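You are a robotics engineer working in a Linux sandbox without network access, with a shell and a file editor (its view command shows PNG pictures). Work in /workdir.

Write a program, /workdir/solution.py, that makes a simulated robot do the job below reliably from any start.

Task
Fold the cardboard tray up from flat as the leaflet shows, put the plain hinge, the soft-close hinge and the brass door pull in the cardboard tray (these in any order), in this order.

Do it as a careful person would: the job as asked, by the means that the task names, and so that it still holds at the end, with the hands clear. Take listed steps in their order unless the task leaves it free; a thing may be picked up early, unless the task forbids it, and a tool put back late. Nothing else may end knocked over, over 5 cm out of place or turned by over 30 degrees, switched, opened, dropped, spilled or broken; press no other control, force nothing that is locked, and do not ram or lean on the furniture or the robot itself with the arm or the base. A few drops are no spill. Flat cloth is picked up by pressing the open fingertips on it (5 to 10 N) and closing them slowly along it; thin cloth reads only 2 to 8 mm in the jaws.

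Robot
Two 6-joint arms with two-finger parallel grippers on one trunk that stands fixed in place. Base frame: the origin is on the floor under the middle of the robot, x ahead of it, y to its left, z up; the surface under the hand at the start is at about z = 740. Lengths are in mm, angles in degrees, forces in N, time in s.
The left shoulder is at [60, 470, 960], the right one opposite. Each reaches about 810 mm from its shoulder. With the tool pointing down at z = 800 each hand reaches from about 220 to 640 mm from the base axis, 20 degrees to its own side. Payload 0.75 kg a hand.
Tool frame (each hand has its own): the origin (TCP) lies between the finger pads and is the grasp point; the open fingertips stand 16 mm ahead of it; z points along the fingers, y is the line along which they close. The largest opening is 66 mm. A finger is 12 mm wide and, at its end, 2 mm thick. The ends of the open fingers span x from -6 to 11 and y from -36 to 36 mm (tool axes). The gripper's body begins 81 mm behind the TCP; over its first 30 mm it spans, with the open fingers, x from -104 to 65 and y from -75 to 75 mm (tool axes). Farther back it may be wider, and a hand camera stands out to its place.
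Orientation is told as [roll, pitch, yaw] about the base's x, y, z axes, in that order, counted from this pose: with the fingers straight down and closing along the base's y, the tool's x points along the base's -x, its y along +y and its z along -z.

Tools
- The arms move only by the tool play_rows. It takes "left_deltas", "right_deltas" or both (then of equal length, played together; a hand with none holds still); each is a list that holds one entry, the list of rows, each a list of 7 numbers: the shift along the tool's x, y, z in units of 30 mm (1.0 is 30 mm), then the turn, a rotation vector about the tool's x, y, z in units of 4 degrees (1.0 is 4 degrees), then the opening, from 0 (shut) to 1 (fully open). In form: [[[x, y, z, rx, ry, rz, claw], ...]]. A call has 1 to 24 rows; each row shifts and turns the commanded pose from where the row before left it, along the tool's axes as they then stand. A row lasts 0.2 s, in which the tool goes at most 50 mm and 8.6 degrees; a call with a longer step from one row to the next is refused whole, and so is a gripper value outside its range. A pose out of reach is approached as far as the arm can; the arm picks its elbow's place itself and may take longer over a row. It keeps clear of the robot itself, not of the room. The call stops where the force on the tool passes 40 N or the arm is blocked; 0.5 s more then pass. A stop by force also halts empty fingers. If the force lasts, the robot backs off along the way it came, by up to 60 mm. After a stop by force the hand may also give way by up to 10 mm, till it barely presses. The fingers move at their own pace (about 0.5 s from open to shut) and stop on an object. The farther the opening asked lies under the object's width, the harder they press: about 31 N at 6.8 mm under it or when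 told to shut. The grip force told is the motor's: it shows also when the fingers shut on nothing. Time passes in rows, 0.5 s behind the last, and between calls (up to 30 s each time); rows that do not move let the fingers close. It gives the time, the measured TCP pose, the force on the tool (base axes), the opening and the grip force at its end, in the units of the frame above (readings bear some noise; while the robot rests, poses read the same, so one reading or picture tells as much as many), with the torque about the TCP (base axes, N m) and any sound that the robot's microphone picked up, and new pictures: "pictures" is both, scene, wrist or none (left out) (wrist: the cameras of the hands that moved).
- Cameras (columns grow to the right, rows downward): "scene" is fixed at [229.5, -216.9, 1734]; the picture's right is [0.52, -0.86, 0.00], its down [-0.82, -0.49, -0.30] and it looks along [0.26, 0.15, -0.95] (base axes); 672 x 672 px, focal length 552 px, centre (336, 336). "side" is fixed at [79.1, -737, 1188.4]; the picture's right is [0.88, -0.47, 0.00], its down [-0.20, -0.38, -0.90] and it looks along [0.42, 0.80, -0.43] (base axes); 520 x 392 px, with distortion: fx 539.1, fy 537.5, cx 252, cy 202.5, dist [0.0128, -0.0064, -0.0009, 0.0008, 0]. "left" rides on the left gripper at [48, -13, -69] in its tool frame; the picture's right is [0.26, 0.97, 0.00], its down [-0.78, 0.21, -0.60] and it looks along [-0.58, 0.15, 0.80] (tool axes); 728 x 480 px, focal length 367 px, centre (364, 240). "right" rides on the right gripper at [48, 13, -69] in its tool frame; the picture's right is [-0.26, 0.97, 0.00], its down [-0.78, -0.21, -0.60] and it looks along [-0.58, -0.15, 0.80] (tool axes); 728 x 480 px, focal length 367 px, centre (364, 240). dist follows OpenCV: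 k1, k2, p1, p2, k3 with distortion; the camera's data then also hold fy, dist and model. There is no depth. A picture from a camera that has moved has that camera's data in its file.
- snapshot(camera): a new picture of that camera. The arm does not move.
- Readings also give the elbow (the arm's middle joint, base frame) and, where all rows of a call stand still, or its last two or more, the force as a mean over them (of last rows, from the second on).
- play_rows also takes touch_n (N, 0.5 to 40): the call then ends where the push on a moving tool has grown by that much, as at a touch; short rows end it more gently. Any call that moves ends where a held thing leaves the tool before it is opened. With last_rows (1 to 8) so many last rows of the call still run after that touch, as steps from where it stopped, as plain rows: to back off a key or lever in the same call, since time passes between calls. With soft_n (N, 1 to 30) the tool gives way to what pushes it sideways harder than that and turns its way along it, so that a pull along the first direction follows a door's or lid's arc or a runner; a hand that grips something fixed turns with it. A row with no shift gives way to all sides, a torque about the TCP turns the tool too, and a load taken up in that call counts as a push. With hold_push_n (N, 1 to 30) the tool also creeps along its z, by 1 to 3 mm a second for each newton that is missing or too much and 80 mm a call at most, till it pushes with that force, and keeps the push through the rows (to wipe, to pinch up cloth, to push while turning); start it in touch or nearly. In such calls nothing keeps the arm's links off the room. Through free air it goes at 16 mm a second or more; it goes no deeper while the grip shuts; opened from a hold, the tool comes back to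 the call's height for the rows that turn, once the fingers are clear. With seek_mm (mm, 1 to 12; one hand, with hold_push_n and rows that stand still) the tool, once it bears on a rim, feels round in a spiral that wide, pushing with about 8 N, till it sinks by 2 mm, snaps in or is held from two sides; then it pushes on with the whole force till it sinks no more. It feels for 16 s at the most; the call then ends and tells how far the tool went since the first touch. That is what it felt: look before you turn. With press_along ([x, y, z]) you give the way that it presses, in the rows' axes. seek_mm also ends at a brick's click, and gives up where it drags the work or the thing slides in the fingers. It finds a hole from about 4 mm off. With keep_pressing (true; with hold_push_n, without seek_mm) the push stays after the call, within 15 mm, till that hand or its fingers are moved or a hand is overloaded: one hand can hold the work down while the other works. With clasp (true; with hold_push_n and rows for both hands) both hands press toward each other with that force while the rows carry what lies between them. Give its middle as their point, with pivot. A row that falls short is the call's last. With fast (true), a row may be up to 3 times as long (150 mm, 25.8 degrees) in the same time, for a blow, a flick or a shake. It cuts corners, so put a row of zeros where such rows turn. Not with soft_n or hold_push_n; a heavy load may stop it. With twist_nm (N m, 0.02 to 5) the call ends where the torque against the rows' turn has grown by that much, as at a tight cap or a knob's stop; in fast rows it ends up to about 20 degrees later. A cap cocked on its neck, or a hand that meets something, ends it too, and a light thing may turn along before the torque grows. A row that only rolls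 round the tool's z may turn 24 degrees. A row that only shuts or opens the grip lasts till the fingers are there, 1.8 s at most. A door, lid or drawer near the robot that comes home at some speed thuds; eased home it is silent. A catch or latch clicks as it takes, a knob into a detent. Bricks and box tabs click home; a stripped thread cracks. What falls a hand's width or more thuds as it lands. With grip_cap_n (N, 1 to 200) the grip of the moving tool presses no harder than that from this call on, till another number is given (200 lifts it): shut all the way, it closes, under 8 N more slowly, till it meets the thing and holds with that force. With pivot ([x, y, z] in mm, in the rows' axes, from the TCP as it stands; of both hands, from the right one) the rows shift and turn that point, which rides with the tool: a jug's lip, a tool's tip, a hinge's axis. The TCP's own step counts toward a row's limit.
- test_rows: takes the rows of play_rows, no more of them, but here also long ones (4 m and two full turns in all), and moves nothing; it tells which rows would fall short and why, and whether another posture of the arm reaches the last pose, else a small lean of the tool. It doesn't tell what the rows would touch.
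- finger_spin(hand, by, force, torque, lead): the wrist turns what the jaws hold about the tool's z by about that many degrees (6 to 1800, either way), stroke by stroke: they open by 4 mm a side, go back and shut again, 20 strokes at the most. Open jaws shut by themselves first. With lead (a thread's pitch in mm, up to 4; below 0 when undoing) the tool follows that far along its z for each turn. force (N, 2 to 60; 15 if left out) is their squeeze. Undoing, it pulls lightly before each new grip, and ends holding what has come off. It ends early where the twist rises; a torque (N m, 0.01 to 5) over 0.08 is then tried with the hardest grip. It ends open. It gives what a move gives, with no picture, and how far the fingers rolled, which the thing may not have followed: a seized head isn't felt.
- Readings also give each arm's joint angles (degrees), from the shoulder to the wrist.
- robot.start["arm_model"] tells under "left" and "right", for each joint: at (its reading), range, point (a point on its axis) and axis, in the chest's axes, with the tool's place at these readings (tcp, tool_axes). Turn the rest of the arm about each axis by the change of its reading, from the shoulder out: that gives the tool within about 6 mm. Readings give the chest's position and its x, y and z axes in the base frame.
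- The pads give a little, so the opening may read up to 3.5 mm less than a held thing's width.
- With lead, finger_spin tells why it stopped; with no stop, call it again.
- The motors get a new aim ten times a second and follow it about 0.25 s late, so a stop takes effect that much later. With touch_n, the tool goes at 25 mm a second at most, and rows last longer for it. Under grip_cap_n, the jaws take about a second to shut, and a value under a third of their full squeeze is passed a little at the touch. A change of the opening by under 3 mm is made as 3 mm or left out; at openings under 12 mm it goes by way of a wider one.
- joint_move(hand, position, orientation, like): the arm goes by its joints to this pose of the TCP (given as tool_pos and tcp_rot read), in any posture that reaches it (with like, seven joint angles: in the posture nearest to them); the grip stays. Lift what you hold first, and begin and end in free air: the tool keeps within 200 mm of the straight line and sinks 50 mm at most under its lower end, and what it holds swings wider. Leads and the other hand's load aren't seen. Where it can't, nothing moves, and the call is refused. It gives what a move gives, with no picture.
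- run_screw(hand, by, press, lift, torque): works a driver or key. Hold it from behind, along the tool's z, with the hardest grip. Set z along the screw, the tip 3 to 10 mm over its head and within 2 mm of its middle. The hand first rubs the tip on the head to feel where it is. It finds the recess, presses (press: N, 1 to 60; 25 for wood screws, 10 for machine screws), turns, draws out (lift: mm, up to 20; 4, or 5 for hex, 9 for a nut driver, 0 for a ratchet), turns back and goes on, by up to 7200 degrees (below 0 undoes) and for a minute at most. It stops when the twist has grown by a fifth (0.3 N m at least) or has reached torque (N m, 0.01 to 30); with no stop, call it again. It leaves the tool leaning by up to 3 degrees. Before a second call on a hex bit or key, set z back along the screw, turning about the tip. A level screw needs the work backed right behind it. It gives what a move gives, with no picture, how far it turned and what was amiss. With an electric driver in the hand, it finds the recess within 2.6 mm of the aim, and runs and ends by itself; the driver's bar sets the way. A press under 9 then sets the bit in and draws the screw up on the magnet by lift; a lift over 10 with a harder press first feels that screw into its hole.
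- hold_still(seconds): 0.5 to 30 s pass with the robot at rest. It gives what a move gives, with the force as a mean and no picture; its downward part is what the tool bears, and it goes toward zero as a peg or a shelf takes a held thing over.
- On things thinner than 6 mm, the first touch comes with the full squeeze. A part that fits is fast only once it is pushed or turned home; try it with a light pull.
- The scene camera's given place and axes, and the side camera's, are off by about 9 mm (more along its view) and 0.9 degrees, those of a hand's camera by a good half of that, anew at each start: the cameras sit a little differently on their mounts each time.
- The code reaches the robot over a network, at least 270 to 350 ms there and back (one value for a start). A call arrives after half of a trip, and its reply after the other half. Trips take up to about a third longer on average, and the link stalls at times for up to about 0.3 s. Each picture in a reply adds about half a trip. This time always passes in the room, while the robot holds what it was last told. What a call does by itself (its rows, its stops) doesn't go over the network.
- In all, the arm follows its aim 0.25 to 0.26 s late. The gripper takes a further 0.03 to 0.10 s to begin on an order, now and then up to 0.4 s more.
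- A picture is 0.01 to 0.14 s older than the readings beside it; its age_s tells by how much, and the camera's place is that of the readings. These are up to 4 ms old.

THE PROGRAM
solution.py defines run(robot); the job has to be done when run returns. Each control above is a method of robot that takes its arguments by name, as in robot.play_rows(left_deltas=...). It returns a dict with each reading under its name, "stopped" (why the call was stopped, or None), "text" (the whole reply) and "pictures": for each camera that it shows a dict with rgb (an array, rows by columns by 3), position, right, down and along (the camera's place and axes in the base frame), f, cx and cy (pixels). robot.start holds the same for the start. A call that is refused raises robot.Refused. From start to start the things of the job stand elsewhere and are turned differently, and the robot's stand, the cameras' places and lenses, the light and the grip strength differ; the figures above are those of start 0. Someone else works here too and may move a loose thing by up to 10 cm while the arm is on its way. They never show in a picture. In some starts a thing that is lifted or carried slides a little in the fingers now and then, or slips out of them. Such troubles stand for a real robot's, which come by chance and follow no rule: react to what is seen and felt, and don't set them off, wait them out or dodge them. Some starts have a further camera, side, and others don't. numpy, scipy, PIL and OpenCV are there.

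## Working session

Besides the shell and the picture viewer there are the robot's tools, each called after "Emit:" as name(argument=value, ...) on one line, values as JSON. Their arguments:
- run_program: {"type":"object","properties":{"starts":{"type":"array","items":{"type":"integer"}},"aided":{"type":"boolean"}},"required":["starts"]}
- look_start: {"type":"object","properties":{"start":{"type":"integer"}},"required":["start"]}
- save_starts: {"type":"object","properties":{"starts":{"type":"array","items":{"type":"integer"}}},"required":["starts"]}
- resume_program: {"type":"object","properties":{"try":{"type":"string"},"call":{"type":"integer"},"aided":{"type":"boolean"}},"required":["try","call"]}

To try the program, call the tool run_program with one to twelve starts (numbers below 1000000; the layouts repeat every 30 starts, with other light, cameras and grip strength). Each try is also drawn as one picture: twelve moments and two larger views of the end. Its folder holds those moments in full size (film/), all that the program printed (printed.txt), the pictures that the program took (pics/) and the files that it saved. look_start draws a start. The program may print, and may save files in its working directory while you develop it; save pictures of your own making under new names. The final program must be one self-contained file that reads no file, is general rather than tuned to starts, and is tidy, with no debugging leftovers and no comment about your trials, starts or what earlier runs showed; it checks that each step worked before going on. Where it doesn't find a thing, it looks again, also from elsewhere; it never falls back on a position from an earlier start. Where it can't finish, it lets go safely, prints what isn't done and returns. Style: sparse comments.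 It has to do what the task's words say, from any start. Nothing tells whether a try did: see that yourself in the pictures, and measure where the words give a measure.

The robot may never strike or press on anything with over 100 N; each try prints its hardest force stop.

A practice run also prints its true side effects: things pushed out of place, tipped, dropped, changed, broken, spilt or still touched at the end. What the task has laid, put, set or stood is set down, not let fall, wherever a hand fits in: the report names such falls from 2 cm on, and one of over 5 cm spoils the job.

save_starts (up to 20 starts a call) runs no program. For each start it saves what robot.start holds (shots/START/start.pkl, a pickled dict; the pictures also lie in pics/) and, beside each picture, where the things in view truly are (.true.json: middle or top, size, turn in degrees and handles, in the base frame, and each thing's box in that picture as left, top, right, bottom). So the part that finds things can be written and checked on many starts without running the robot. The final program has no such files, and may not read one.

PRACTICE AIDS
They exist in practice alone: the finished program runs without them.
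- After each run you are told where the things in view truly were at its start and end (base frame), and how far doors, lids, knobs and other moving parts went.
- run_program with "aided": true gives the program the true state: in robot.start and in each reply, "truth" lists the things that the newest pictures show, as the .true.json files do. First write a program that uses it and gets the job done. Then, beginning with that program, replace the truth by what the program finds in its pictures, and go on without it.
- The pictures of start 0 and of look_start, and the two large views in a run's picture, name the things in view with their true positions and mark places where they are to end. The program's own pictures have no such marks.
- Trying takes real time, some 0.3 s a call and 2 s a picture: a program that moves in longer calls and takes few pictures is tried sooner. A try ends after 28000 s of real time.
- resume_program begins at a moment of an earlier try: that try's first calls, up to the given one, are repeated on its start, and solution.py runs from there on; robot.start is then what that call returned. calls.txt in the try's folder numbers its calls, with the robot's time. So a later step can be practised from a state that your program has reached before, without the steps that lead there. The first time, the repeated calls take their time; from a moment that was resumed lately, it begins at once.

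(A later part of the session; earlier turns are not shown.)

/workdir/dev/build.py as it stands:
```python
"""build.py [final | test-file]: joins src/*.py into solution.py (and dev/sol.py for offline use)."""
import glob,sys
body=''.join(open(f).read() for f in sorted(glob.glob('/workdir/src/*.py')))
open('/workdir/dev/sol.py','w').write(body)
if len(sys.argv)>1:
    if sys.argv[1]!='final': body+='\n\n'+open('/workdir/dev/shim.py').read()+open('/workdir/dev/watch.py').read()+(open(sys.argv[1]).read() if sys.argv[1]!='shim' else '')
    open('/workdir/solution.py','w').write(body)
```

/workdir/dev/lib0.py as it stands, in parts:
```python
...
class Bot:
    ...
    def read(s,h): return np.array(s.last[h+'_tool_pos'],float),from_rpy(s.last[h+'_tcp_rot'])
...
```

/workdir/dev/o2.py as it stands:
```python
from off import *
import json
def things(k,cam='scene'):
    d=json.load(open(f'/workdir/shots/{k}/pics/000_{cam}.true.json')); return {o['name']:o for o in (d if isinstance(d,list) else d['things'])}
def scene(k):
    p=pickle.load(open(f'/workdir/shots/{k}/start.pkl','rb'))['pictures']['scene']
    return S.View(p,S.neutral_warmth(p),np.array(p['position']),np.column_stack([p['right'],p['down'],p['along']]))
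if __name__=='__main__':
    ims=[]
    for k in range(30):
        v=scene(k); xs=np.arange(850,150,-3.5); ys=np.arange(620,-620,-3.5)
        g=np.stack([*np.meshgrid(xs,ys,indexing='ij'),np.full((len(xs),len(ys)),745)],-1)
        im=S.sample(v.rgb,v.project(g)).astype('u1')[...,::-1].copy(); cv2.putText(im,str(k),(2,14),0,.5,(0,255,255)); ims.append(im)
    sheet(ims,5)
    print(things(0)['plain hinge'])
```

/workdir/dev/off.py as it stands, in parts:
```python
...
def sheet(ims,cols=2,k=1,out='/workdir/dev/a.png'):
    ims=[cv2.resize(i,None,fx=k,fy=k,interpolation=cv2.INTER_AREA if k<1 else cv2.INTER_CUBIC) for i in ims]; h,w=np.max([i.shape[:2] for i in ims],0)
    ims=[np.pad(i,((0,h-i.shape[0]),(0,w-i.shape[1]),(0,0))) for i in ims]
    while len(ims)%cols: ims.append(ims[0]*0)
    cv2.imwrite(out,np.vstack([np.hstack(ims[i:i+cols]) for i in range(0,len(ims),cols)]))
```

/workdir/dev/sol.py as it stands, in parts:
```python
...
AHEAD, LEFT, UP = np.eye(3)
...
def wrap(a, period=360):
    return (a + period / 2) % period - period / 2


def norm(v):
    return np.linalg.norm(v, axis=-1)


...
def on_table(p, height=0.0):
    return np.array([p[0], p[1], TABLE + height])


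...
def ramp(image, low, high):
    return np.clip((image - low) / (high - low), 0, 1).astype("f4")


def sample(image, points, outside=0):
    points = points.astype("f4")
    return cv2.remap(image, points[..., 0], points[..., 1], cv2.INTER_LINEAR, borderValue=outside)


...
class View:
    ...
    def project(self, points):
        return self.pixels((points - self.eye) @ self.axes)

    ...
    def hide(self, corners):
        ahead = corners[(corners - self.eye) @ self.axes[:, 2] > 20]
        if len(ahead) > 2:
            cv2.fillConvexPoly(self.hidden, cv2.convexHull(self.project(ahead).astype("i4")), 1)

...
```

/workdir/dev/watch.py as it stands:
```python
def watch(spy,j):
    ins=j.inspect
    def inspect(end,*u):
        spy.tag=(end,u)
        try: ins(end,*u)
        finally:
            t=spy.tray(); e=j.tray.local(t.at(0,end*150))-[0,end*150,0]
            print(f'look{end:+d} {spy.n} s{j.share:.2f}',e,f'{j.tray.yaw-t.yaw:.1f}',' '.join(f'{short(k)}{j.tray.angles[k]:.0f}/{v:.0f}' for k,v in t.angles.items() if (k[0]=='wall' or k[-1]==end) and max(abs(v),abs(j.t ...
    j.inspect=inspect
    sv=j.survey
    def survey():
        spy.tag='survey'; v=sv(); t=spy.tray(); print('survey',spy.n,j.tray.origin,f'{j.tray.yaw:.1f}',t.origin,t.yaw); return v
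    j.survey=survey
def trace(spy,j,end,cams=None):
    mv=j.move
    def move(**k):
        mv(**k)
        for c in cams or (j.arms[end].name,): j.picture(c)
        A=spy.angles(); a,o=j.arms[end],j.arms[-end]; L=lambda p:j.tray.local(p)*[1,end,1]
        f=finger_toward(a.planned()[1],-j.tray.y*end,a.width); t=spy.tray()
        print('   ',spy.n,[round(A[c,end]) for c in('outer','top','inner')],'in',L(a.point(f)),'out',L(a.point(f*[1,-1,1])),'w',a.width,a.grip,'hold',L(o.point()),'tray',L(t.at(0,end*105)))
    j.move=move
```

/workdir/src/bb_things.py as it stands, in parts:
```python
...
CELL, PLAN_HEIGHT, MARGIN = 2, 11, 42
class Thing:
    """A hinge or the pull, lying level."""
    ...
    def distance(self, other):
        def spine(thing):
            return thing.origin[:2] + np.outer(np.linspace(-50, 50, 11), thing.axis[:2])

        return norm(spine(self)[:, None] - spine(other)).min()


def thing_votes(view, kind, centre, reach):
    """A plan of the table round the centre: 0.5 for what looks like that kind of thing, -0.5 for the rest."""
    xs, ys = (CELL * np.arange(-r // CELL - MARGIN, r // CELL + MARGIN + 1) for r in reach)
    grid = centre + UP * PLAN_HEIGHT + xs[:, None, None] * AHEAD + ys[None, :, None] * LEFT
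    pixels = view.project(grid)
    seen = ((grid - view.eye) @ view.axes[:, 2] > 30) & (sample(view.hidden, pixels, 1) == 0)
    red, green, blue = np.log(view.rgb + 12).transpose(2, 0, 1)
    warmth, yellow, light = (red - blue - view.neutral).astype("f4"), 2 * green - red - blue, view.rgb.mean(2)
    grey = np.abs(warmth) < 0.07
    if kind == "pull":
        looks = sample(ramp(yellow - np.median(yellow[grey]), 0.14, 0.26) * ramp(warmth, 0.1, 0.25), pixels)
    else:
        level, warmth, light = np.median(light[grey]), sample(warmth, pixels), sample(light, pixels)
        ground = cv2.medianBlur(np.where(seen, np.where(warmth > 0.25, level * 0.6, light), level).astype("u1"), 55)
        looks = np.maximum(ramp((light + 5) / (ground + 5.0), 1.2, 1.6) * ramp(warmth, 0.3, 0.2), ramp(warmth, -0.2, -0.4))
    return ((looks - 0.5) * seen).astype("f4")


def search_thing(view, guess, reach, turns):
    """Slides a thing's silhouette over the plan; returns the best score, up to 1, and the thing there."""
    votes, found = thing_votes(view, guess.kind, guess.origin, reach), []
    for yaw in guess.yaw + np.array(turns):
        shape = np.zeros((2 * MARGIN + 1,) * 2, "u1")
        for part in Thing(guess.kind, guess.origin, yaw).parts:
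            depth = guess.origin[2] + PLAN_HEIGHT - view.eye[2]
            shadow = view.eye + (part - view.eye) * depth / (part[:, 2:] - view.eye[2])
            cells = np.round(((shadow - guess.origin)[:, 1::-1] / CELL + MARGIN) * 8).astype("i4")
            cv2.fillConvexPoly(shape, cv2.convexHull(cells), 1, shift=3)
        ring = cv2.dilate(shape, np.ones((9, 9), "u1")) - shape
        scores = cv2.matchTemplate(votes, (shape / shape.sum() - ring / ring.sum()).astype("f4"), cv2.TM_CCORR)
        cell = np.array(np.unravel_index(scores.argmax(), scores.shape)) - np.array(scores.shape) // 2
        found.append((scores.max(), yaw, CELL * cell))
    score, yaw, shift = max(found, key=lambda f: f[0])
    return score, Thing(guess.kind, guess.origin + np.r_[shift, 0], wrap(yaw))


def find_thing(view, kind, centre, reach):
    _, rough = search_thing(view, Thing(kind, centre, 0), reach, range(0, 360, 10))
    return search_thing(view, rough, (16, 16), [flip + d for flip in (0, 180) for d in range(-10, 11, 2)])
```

View /workdir/dev/a.png

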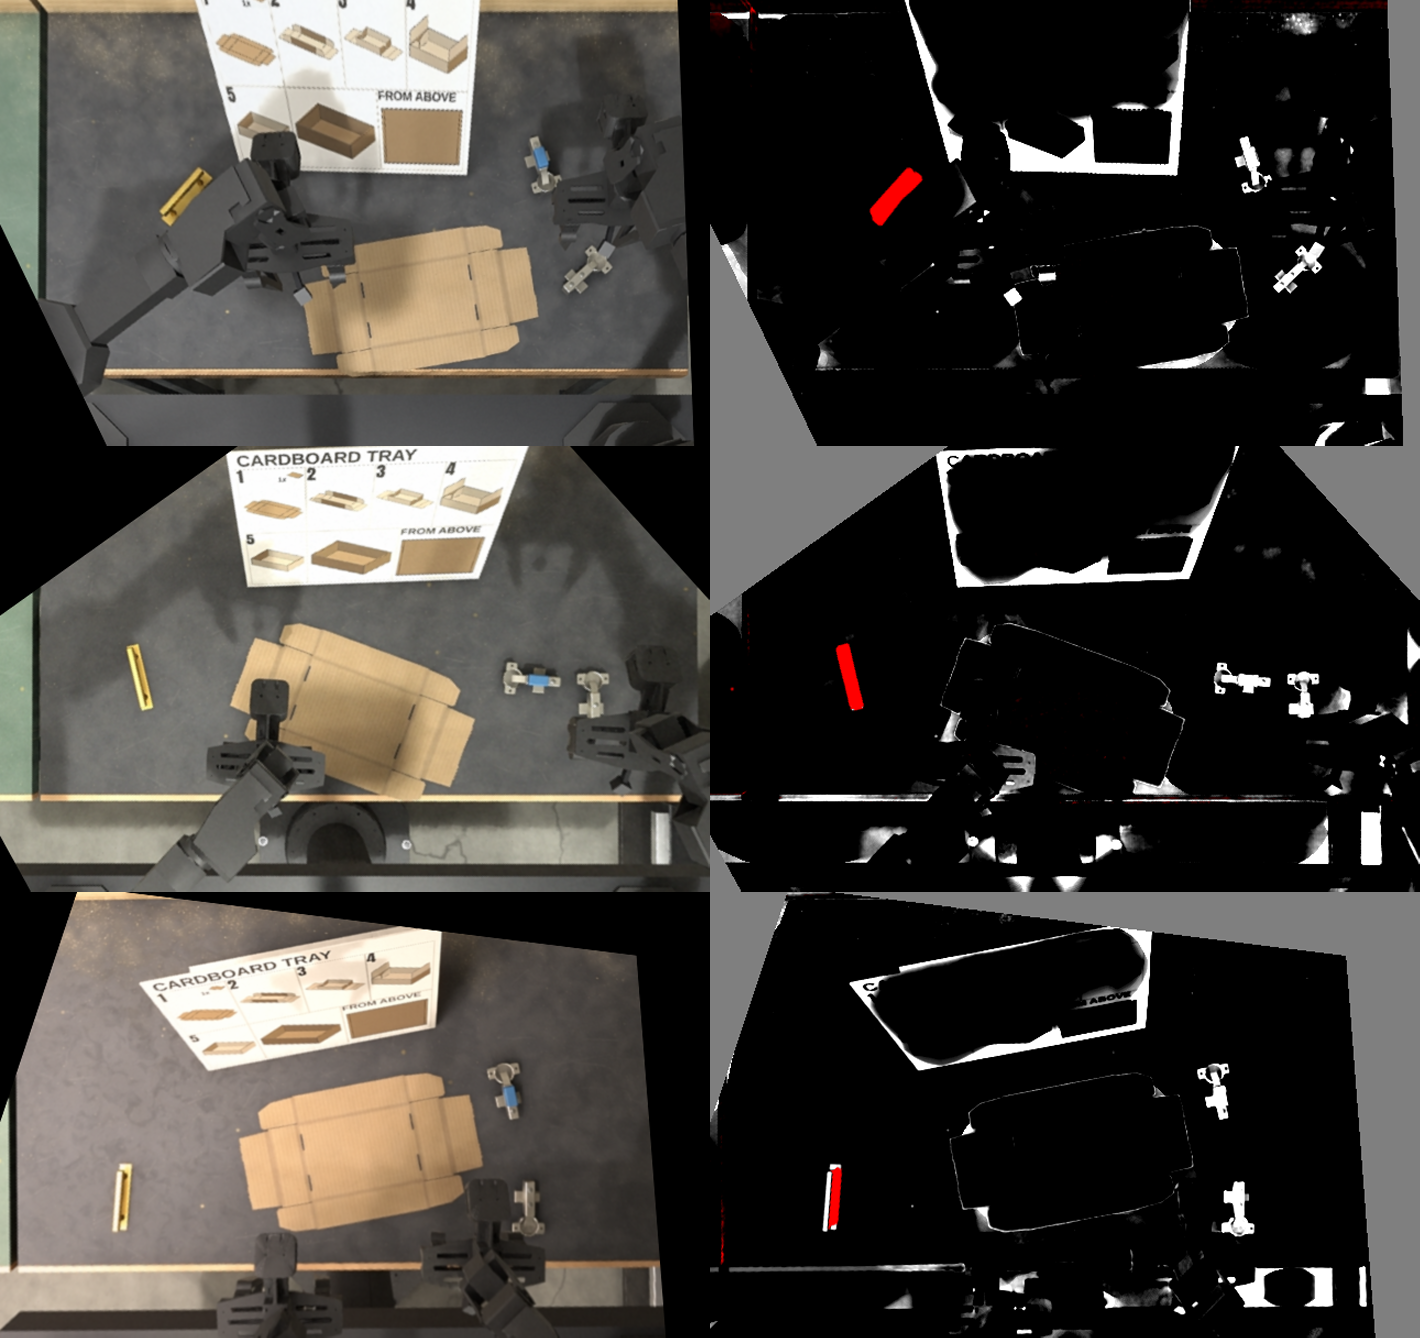

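```bash
cd /workdir; python3 - <<'E'
s=open('src/bb_things.py').read()
i=s.index('def thing_votes')
s=s[:i]+'''def thing_plans(view, kind, centre, reach):
    """Plans of the table round the centre: what looks like that kind of thing, and what is neither table nor card."""
    xs, ys = (CELL * np.arange(-(r // CELL) - MARGIN, r // CELL + MARGIN + 1) for r in reach)
    grid = centre + UP * PLAN_HEIGHT + xs[:, None, None] * AHEAD + ys[None, :, None] * LEFT
    pixels = view.project(grid)
    seen = ((grid - view.eye) @ view.axes[:, 2] > 30) & (sample(view.hidden, pixels, 1) == 0)
    red, green, blue = np.log(view.rgb + 12).transpose(2, 0, 1)
    warmth, yellow, light = (red - blue - view.neutral).astype("f4"), 2 * green - red - blue, view.rgb.mean(2)
    grey = np.abs(warmth) < 0.07
    level, yellow = np.median(light[grey]), sample(yellow - np.median(yellow[grey]), pixels)
    warmth, light = sample(warmth, pixels), sample(light, pixels)
    ground = cv2.medianBlur(np.where(seen, np.where(warmth > 0.25, level * 0.6, light), level).astype("u1"), 55)
    cool = ramp(warmth, 0.3, 0.2)
    metal = np.maximum(ramp((light + 5) / (ground + 5.0), 1.15, 1.55) * cool, ramp(warmth, -0.2, -0.4))
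    brass = ramp(yellow, 0.14, 0.26) * ramp(warmth, 0.1, 0.25)
    alike = np.maximum(brass, metal / 2) if kind == "pull" else metal
    return alike * seen, np.maximum(alike, ramp(light / level, 1.7, 2.2) * cool) * seen


def search_thing(view, guess, reach, turns):
    """Slides a thing's silhouette over the plans; returns the best score, up to 1, and the thing there."""
    plans, found = thing_plans(view, guess.kind, guess.origin, reach), []
    for yaw in guess.yaw + np.array(turns):
        shape = np.zeros((2 * MARGIN + 1,) * 2, "u1")
        for part in Thing(guess.kind, guess.origin, yaw).parts:
            depth = guess.origin[2] + PLAN_HEIGHT - view.eye[2]
            shadow = view.eye + (part - view.eye) * depth / (part[:, 2:] - view.eye[2])
            cells = np.round(((shadow - guess.origin)[:, 1::-1] / CELL + MARGIN) * 8).astype("i4")
            cv2.fillConvexPoly(shape, cv2.convexHull(cells), 1, shift=3)
        masks = shape + cv2.erode(shape, None), cv2.dilate(shape, None, iterations=5) - shape
        inside, around = (cv2.matchTemplate(plan, (mask / mask.sum()).astype("f4"), cv2.TM_CCORR)
                          for plan, mask in zip(plans, masks))
        scores = inside - 2 * around
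        cell = np.array(np.unravel_index(scores.argmax(), scores.shape)) - np.array(scores.shape) // 2
        found.append((scores.max(), yaw, CELL * cell))
    score, yaw, shift = max(found, key=lambda f: f[0])
    return score, Thing(guess.kind, guess.origin + np.r_[shift, 0], wrap(yaw))


def find_thing(view, kind, centre, reach):
    _, rough = search_thing(view, Thing(kind, centre, 0), reach, range(0, 360, 10))
    return search_thing(view, rough, (16, 16), [flip + d for flip in (0, 180) for d in range(-10, 11, 2)])
'''
open('src/bb_things.py','w').write(s)
E
cd dev; python3 build.py; cat > o6.py <<'E'
from o2 import *
import sys,time
out=[]
for k in eval(sys.argv[1]):
    v=scene(k); T=things(k); s=f'{k:2d}'; t0=time.time()
    for kind,names in (('pull',['brass door pull']),('hinge',['plain hinge','soft-close hinge'])):
        s+=' |'
        for i in range(len(names)+1):
            sc,t=S.find_thing(v,kind,np.array([510,0,740.]),(320,560)); v.hide(t.origin+(t.corners-t.origin)*1.2)
            c=[(S.norm(t.origin[:2]-T[n]['centre'][:2]),S.wrap(t.yaw-T[n]['yaw'],360 if kind=='hinge' else 180)) for n in names if n in T]
            d,a=min(c) if c else (999,0)
            s+=f' {sc*100:2.0f}'+('x' if d>45 else '?' if abs(a)>5 else ' ')
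    out.append(s)
for i in range(0,len(out),4): print('    '.join(out[i:i+4]))
print(time.time()-t0)
E
python3 o6.py 'range(50)'
```

```text
 0 | 81  19x | 74  70  41x     1 | 77  24x | 64  50x 45x     2 | 91  19x | 34x 40x 32x     3 | 78  18x | 86  53? 30x
 4 | 88  18x | 83  79  43x     5 | 92  26x | 69  53  39x     6 | 26x 29x | 85  78  43x     7 | 26x 17x | 77  60  35x
 8 | 59  16x | 72  35x 34x     9 | 85  30x | 79  62  42x    10 | 93  17x | 77  51  46x    11 | 70  18x | 78  72  52x
12 | 90  25x | 90  64  44x    13 | 67  23x | 50x 43? 41x    14 | 28x 23? | 51  45x 36x    15 | 19x 15x | 28x 27x 23x
16 | 67  22x | 73  43x 40x    17 | 74  22x | 80  77  46x    18 | 69  21x | 84  47x 48x    19 | 62x 21x | 79  42x 37x
20 |  6x 13x | 80  42x 38x    21 | 93  17x | 80  81  34x    22 | 94  25x | 76  55x 47     23 | 75  24x | 77  78  40x
24 | 55  17x | 77  74  37x    25 | 50  20x | 40x 35x 33x    26 | 93  15x | 65  63  45x    27 | 93  20x | 70  32x 33x
28 | 56  22x | 80  42x 41x    29 | 23x 21x | 77  76  42x    30 | 93  22x | 79  58  38x    31 | 48  21x | 44x 47  36x
32 | 92  26x | 77  70  41x    33 | 84  26x | 74  66  46x    34 | 93  20x | 70  59x 43x    35 | 93  21x | 62  42x 36 
36 | 47  24x | 84  65  42x    37 | 92  24x | 72  60  39x    38 | 94  19x | 75  65  23x    39 | 67  23x | 71  70  30x
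40 | 39  23x | 79  81  43x    41 | 31x 21x | 64  51  29x    42 | 92  21x | 87  43x 40x    43 | 94  29x | 83  53x 44x
44 | 36x 21? | 70  60  43x    45 | 63  21x | 80  46x 44x    46 | 35x 29x | 82  78  52x    47 | 45  21x | 71  37x 26x
48 | 90  21x | 49  43x 34x    49 | 27x 19x | 42x 34x 37x
1.199214220046997
```

```bash
cd /workdir; sed -i 's/ramp(light \/ level, 1.7, 2.2) \* cool/ramp(light, 165, 195) * cool/' src/bb_things.py; cd dev; python3 build.py; cat > o8.py <<'E'
from o2 import *
import sys
ims=[];out=[]
for k in eval(sys.argv[1]):
    v=scene(k); T=things(k); got=[]; false=0
    for kind,n in (('pull',2),('hinge',3)):
        for i in range(n):
            sc,t=S.find_thing(v,kind,np.array([510,0,740.]),(320,560)); v.hide(t.origin+(t.corners-t.origin)*1.2); got.append((sc,t))
    v.hidden[:]=0
    for name,kind in (('brass door pull','pull'),('plain hinge','hinge'),('soft-close hinge','hinge')):
        if name not in T: continue
        c=S.on_table(T[name]['centre']); m=[g for g in got if g[1].kind==kind and S.norm(g[1].origin-c)<58]; got=[g for g in got if g not in m]
        sc=max([g[0] for g in m],default=0); out.append(sc)
        if sc<.6:
            xs=2*np.arange(-50,51); g=c+[0,0,11]+xs[:,None,None]*S.AHEAD+xs[None,:,None]*S.LEFT
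            a,b=S.thing_plans(v,kind,c,(100-2*S.MARGIN,)*2)
            im=np.vstack([S.sample(v.rgb,v.project(g))[...,::-1],255*np.dstack([a,a,b])]).astype('u1').copy(); cv2.putText(im,f'{k} {sc:.2f}',(2,12),0,.45,(0,255,255)); ims.append(im)
    f=max(got,key=lambda g:g[0])
    if f[0]>.45: print(k,f'{f[0]:.2f}',f[1].origin[:2],end='; ')
print(np.histogram(out,np.arange(0,1.01,.1))[0]); sheet(ims,16,1.1)
E
python3 o8.py 'range(50)'
```

```text
1 0.50 [ 194. -344.]; 10 0.46 [608. -82.]; 11 0.52 [ 308. -562.]; 13 0.50 [512.  48.]; 17 0.46 [254. 112.]; 18 0.48 [ 202. -470.]; 22 0.55 [326. 174.]; 26 0.45 [ 608. -162.]; 33 0.46 [ 226. -490.]; 34 0.59 [ 202. -560.]; 43 0.53 [546.  60.]; 45 0.46 [616. -36.]; 46 0.52 [ 714. -558.]; [28  0  1  5  8 12 21 42 16 17]
```

View /workdir/dev/a.png

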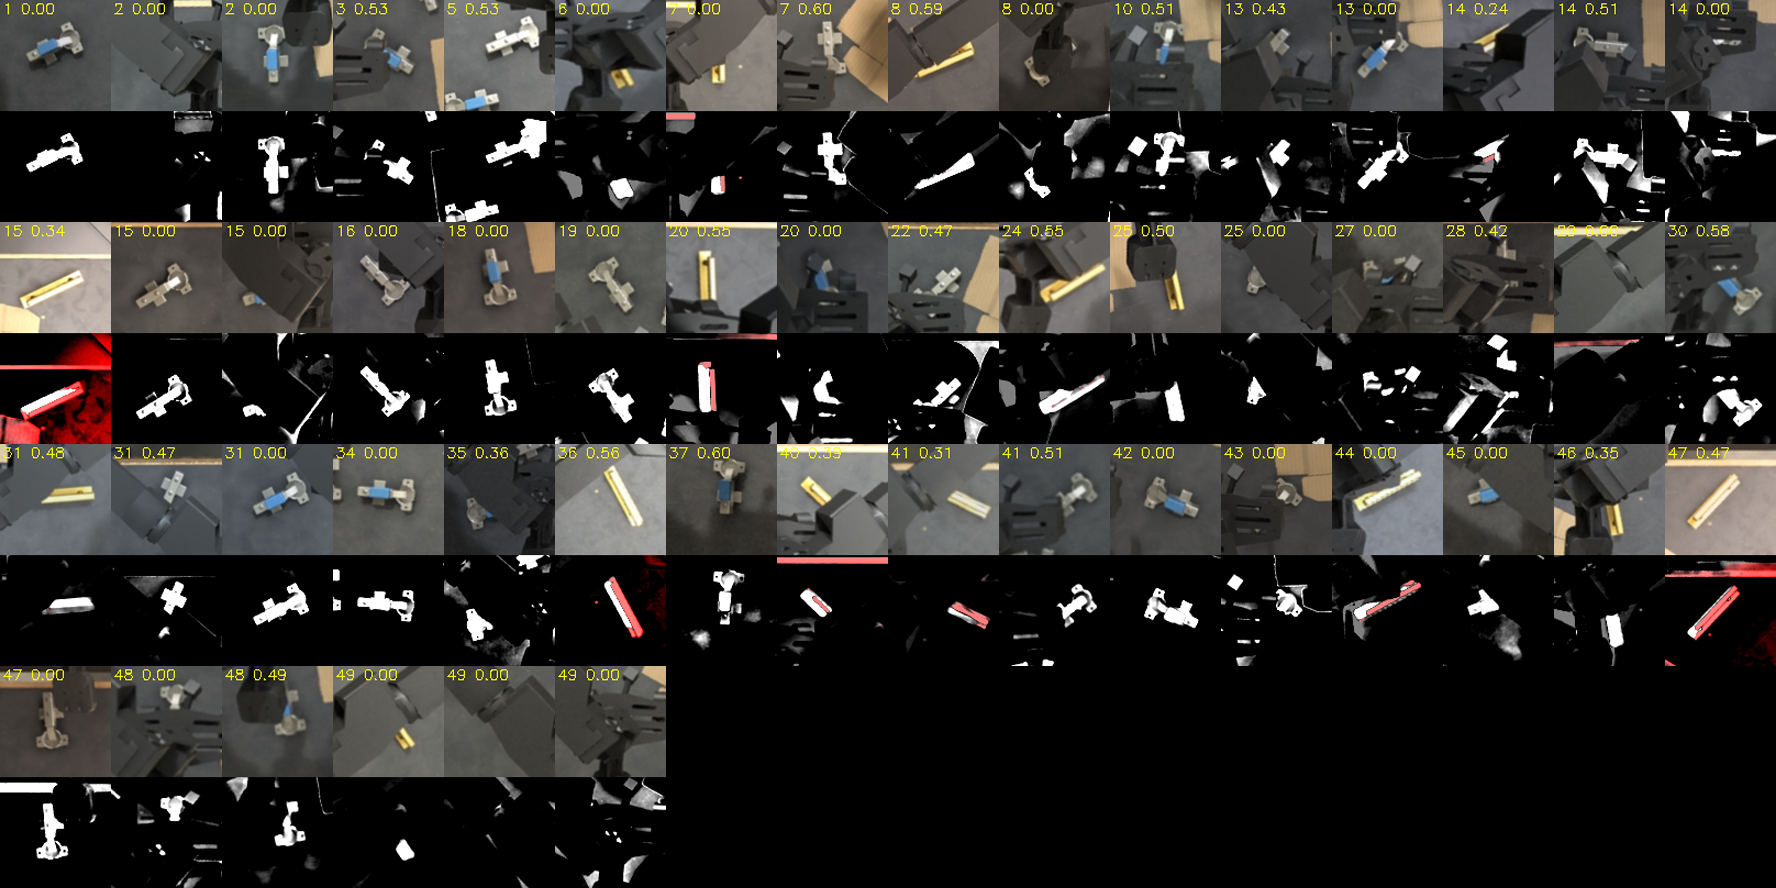

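```bash
cd /workdir; python3 - <<'E'
s=open('src/bb_things.py').read()
i=s.index('    alike = np.maximum(brass')
s=s[:i]+'''    if kind == "pull":
        return [np.maximum(brass, 0.65 * metal) * seen] * 2
    paper = ramp(light, 165, 195) * ramp(light / level, 1.7, 2.2) * cool
    return metal * seen, np.maximum(metal, paper) * seen


def match_thing(view, guess, reach, turns, count=1):
    """Slides a thing's silhouette over the plans; returns the best places as (score, thing), scores up to 1."""
    plans, scores = thing_plans(view, guess.kind, guess.origin, reach), []
    for yaw in guess.yaw + np.array(turns):
        shape = np.zeros((2 * MARGIN + 1,) * 2, "u1")
        for part in Thing(guess.kind, guess.origin, yaw).parts:
            depth = guess.origin[2] + PLAN_HEIGHT - view.eye[2]
            shadow = view.eye + (part - view.eye) * depth / (part[:, 2:] - view.eye[2])
            cells = np.round(((shadow - guess.origin)[:, 1::-1] / CELL + MARGIN) * 8).astype("i4")
            cv2.fillConvexPoly(shape, cv2.convexHull(cells), 1, shift=3)
        masks = shape + cv2.erode(shape, None), cv2.dilate(shape, None, iterations=5) - shape
        inside, around = (cv2.matchTemplate(plan, (mask / mask.sum()).astype("f4"), cv2.TM_CCORR)
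                          for plan, mask in zip(plans, masks))
        scores.append(inside - 2 * around)
    best, found = np.max(scores, 0), []
    for _ in range(count):
        i, j = np.unravel_index(best.argmax(), best.shape)
        shift = CELL * np.array([i - best.shape[0] // 2, j - best.shape[1] // 2, 0])
        yaw = guess.yaw + turns[np.argmax([s[i, j] for s in scores])]
        found.append((best[i, j], Thing(guess.kind, guess.origin + shift, wrap(yaw))))
        cv2.circle(best, (int(j), int(i)), 20, -9, -1)
    return found


def refind(view, thing, reach=16):
    turns = [flip + d for flip in (0, 180) for d in range(-12, 13, 2)]
    return match_thing(view, thing, (reach, reach), turns)[0]


def find_things(view, kind, centre, reach, count):
    """The likeliest things of that kind within reach of the centre, as (score, thing), the best first."""
    rough = match_thing(view, Thing(kind, centre, 0), reach, range(0, 360, 8), count)
    found = []
    for score, thing in sorted((refind(view, thing) for _, thing in rough), key=lambda f: -f[0]):
        if all(thing.distance(other) > 20 for _, other in found):
            found.append((score, thing))
    return found
'''
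open('src/bb_things.py','w').write(s)
s=open('dev/o8.py').read()
s=s.replace('''        for i in range(n):
            sc,t=S.find_thing(v,kind,np.array([510,0,740.]),(320,560)); v.hide(t.origin+(t.corners-t.origin)*1.2); got.append((sc,t))''','''        got+=S.find_things(v,kind,np.array([520,0,740.]),(290,540),n*3)''')
open('dev/o8.py','w').write(s)
E
cd dev; python3 build.py; time python3 o8.py 'range(50)'
```

```text
9 0.50 [564. 156.]; 10 0.46 [286. 174.]; 13 0.50 [514.  44.]; 16 0.48 [458. 240.]; 17 0.46 [254. 112.]; 22 0.55 [326. 174.]; 26 0.45 [ 608. -162.]; 33 0.46 [ 226. -486.]; 43 0.53 [546.  60.]; 44 0.47 [236. -94.]; 45 0.46 [616. -36.]; [13  0  2  6  8 14 19 54 17 17]
real	0m47.554s
user	0m47.741s
sys	0m0.245s
```

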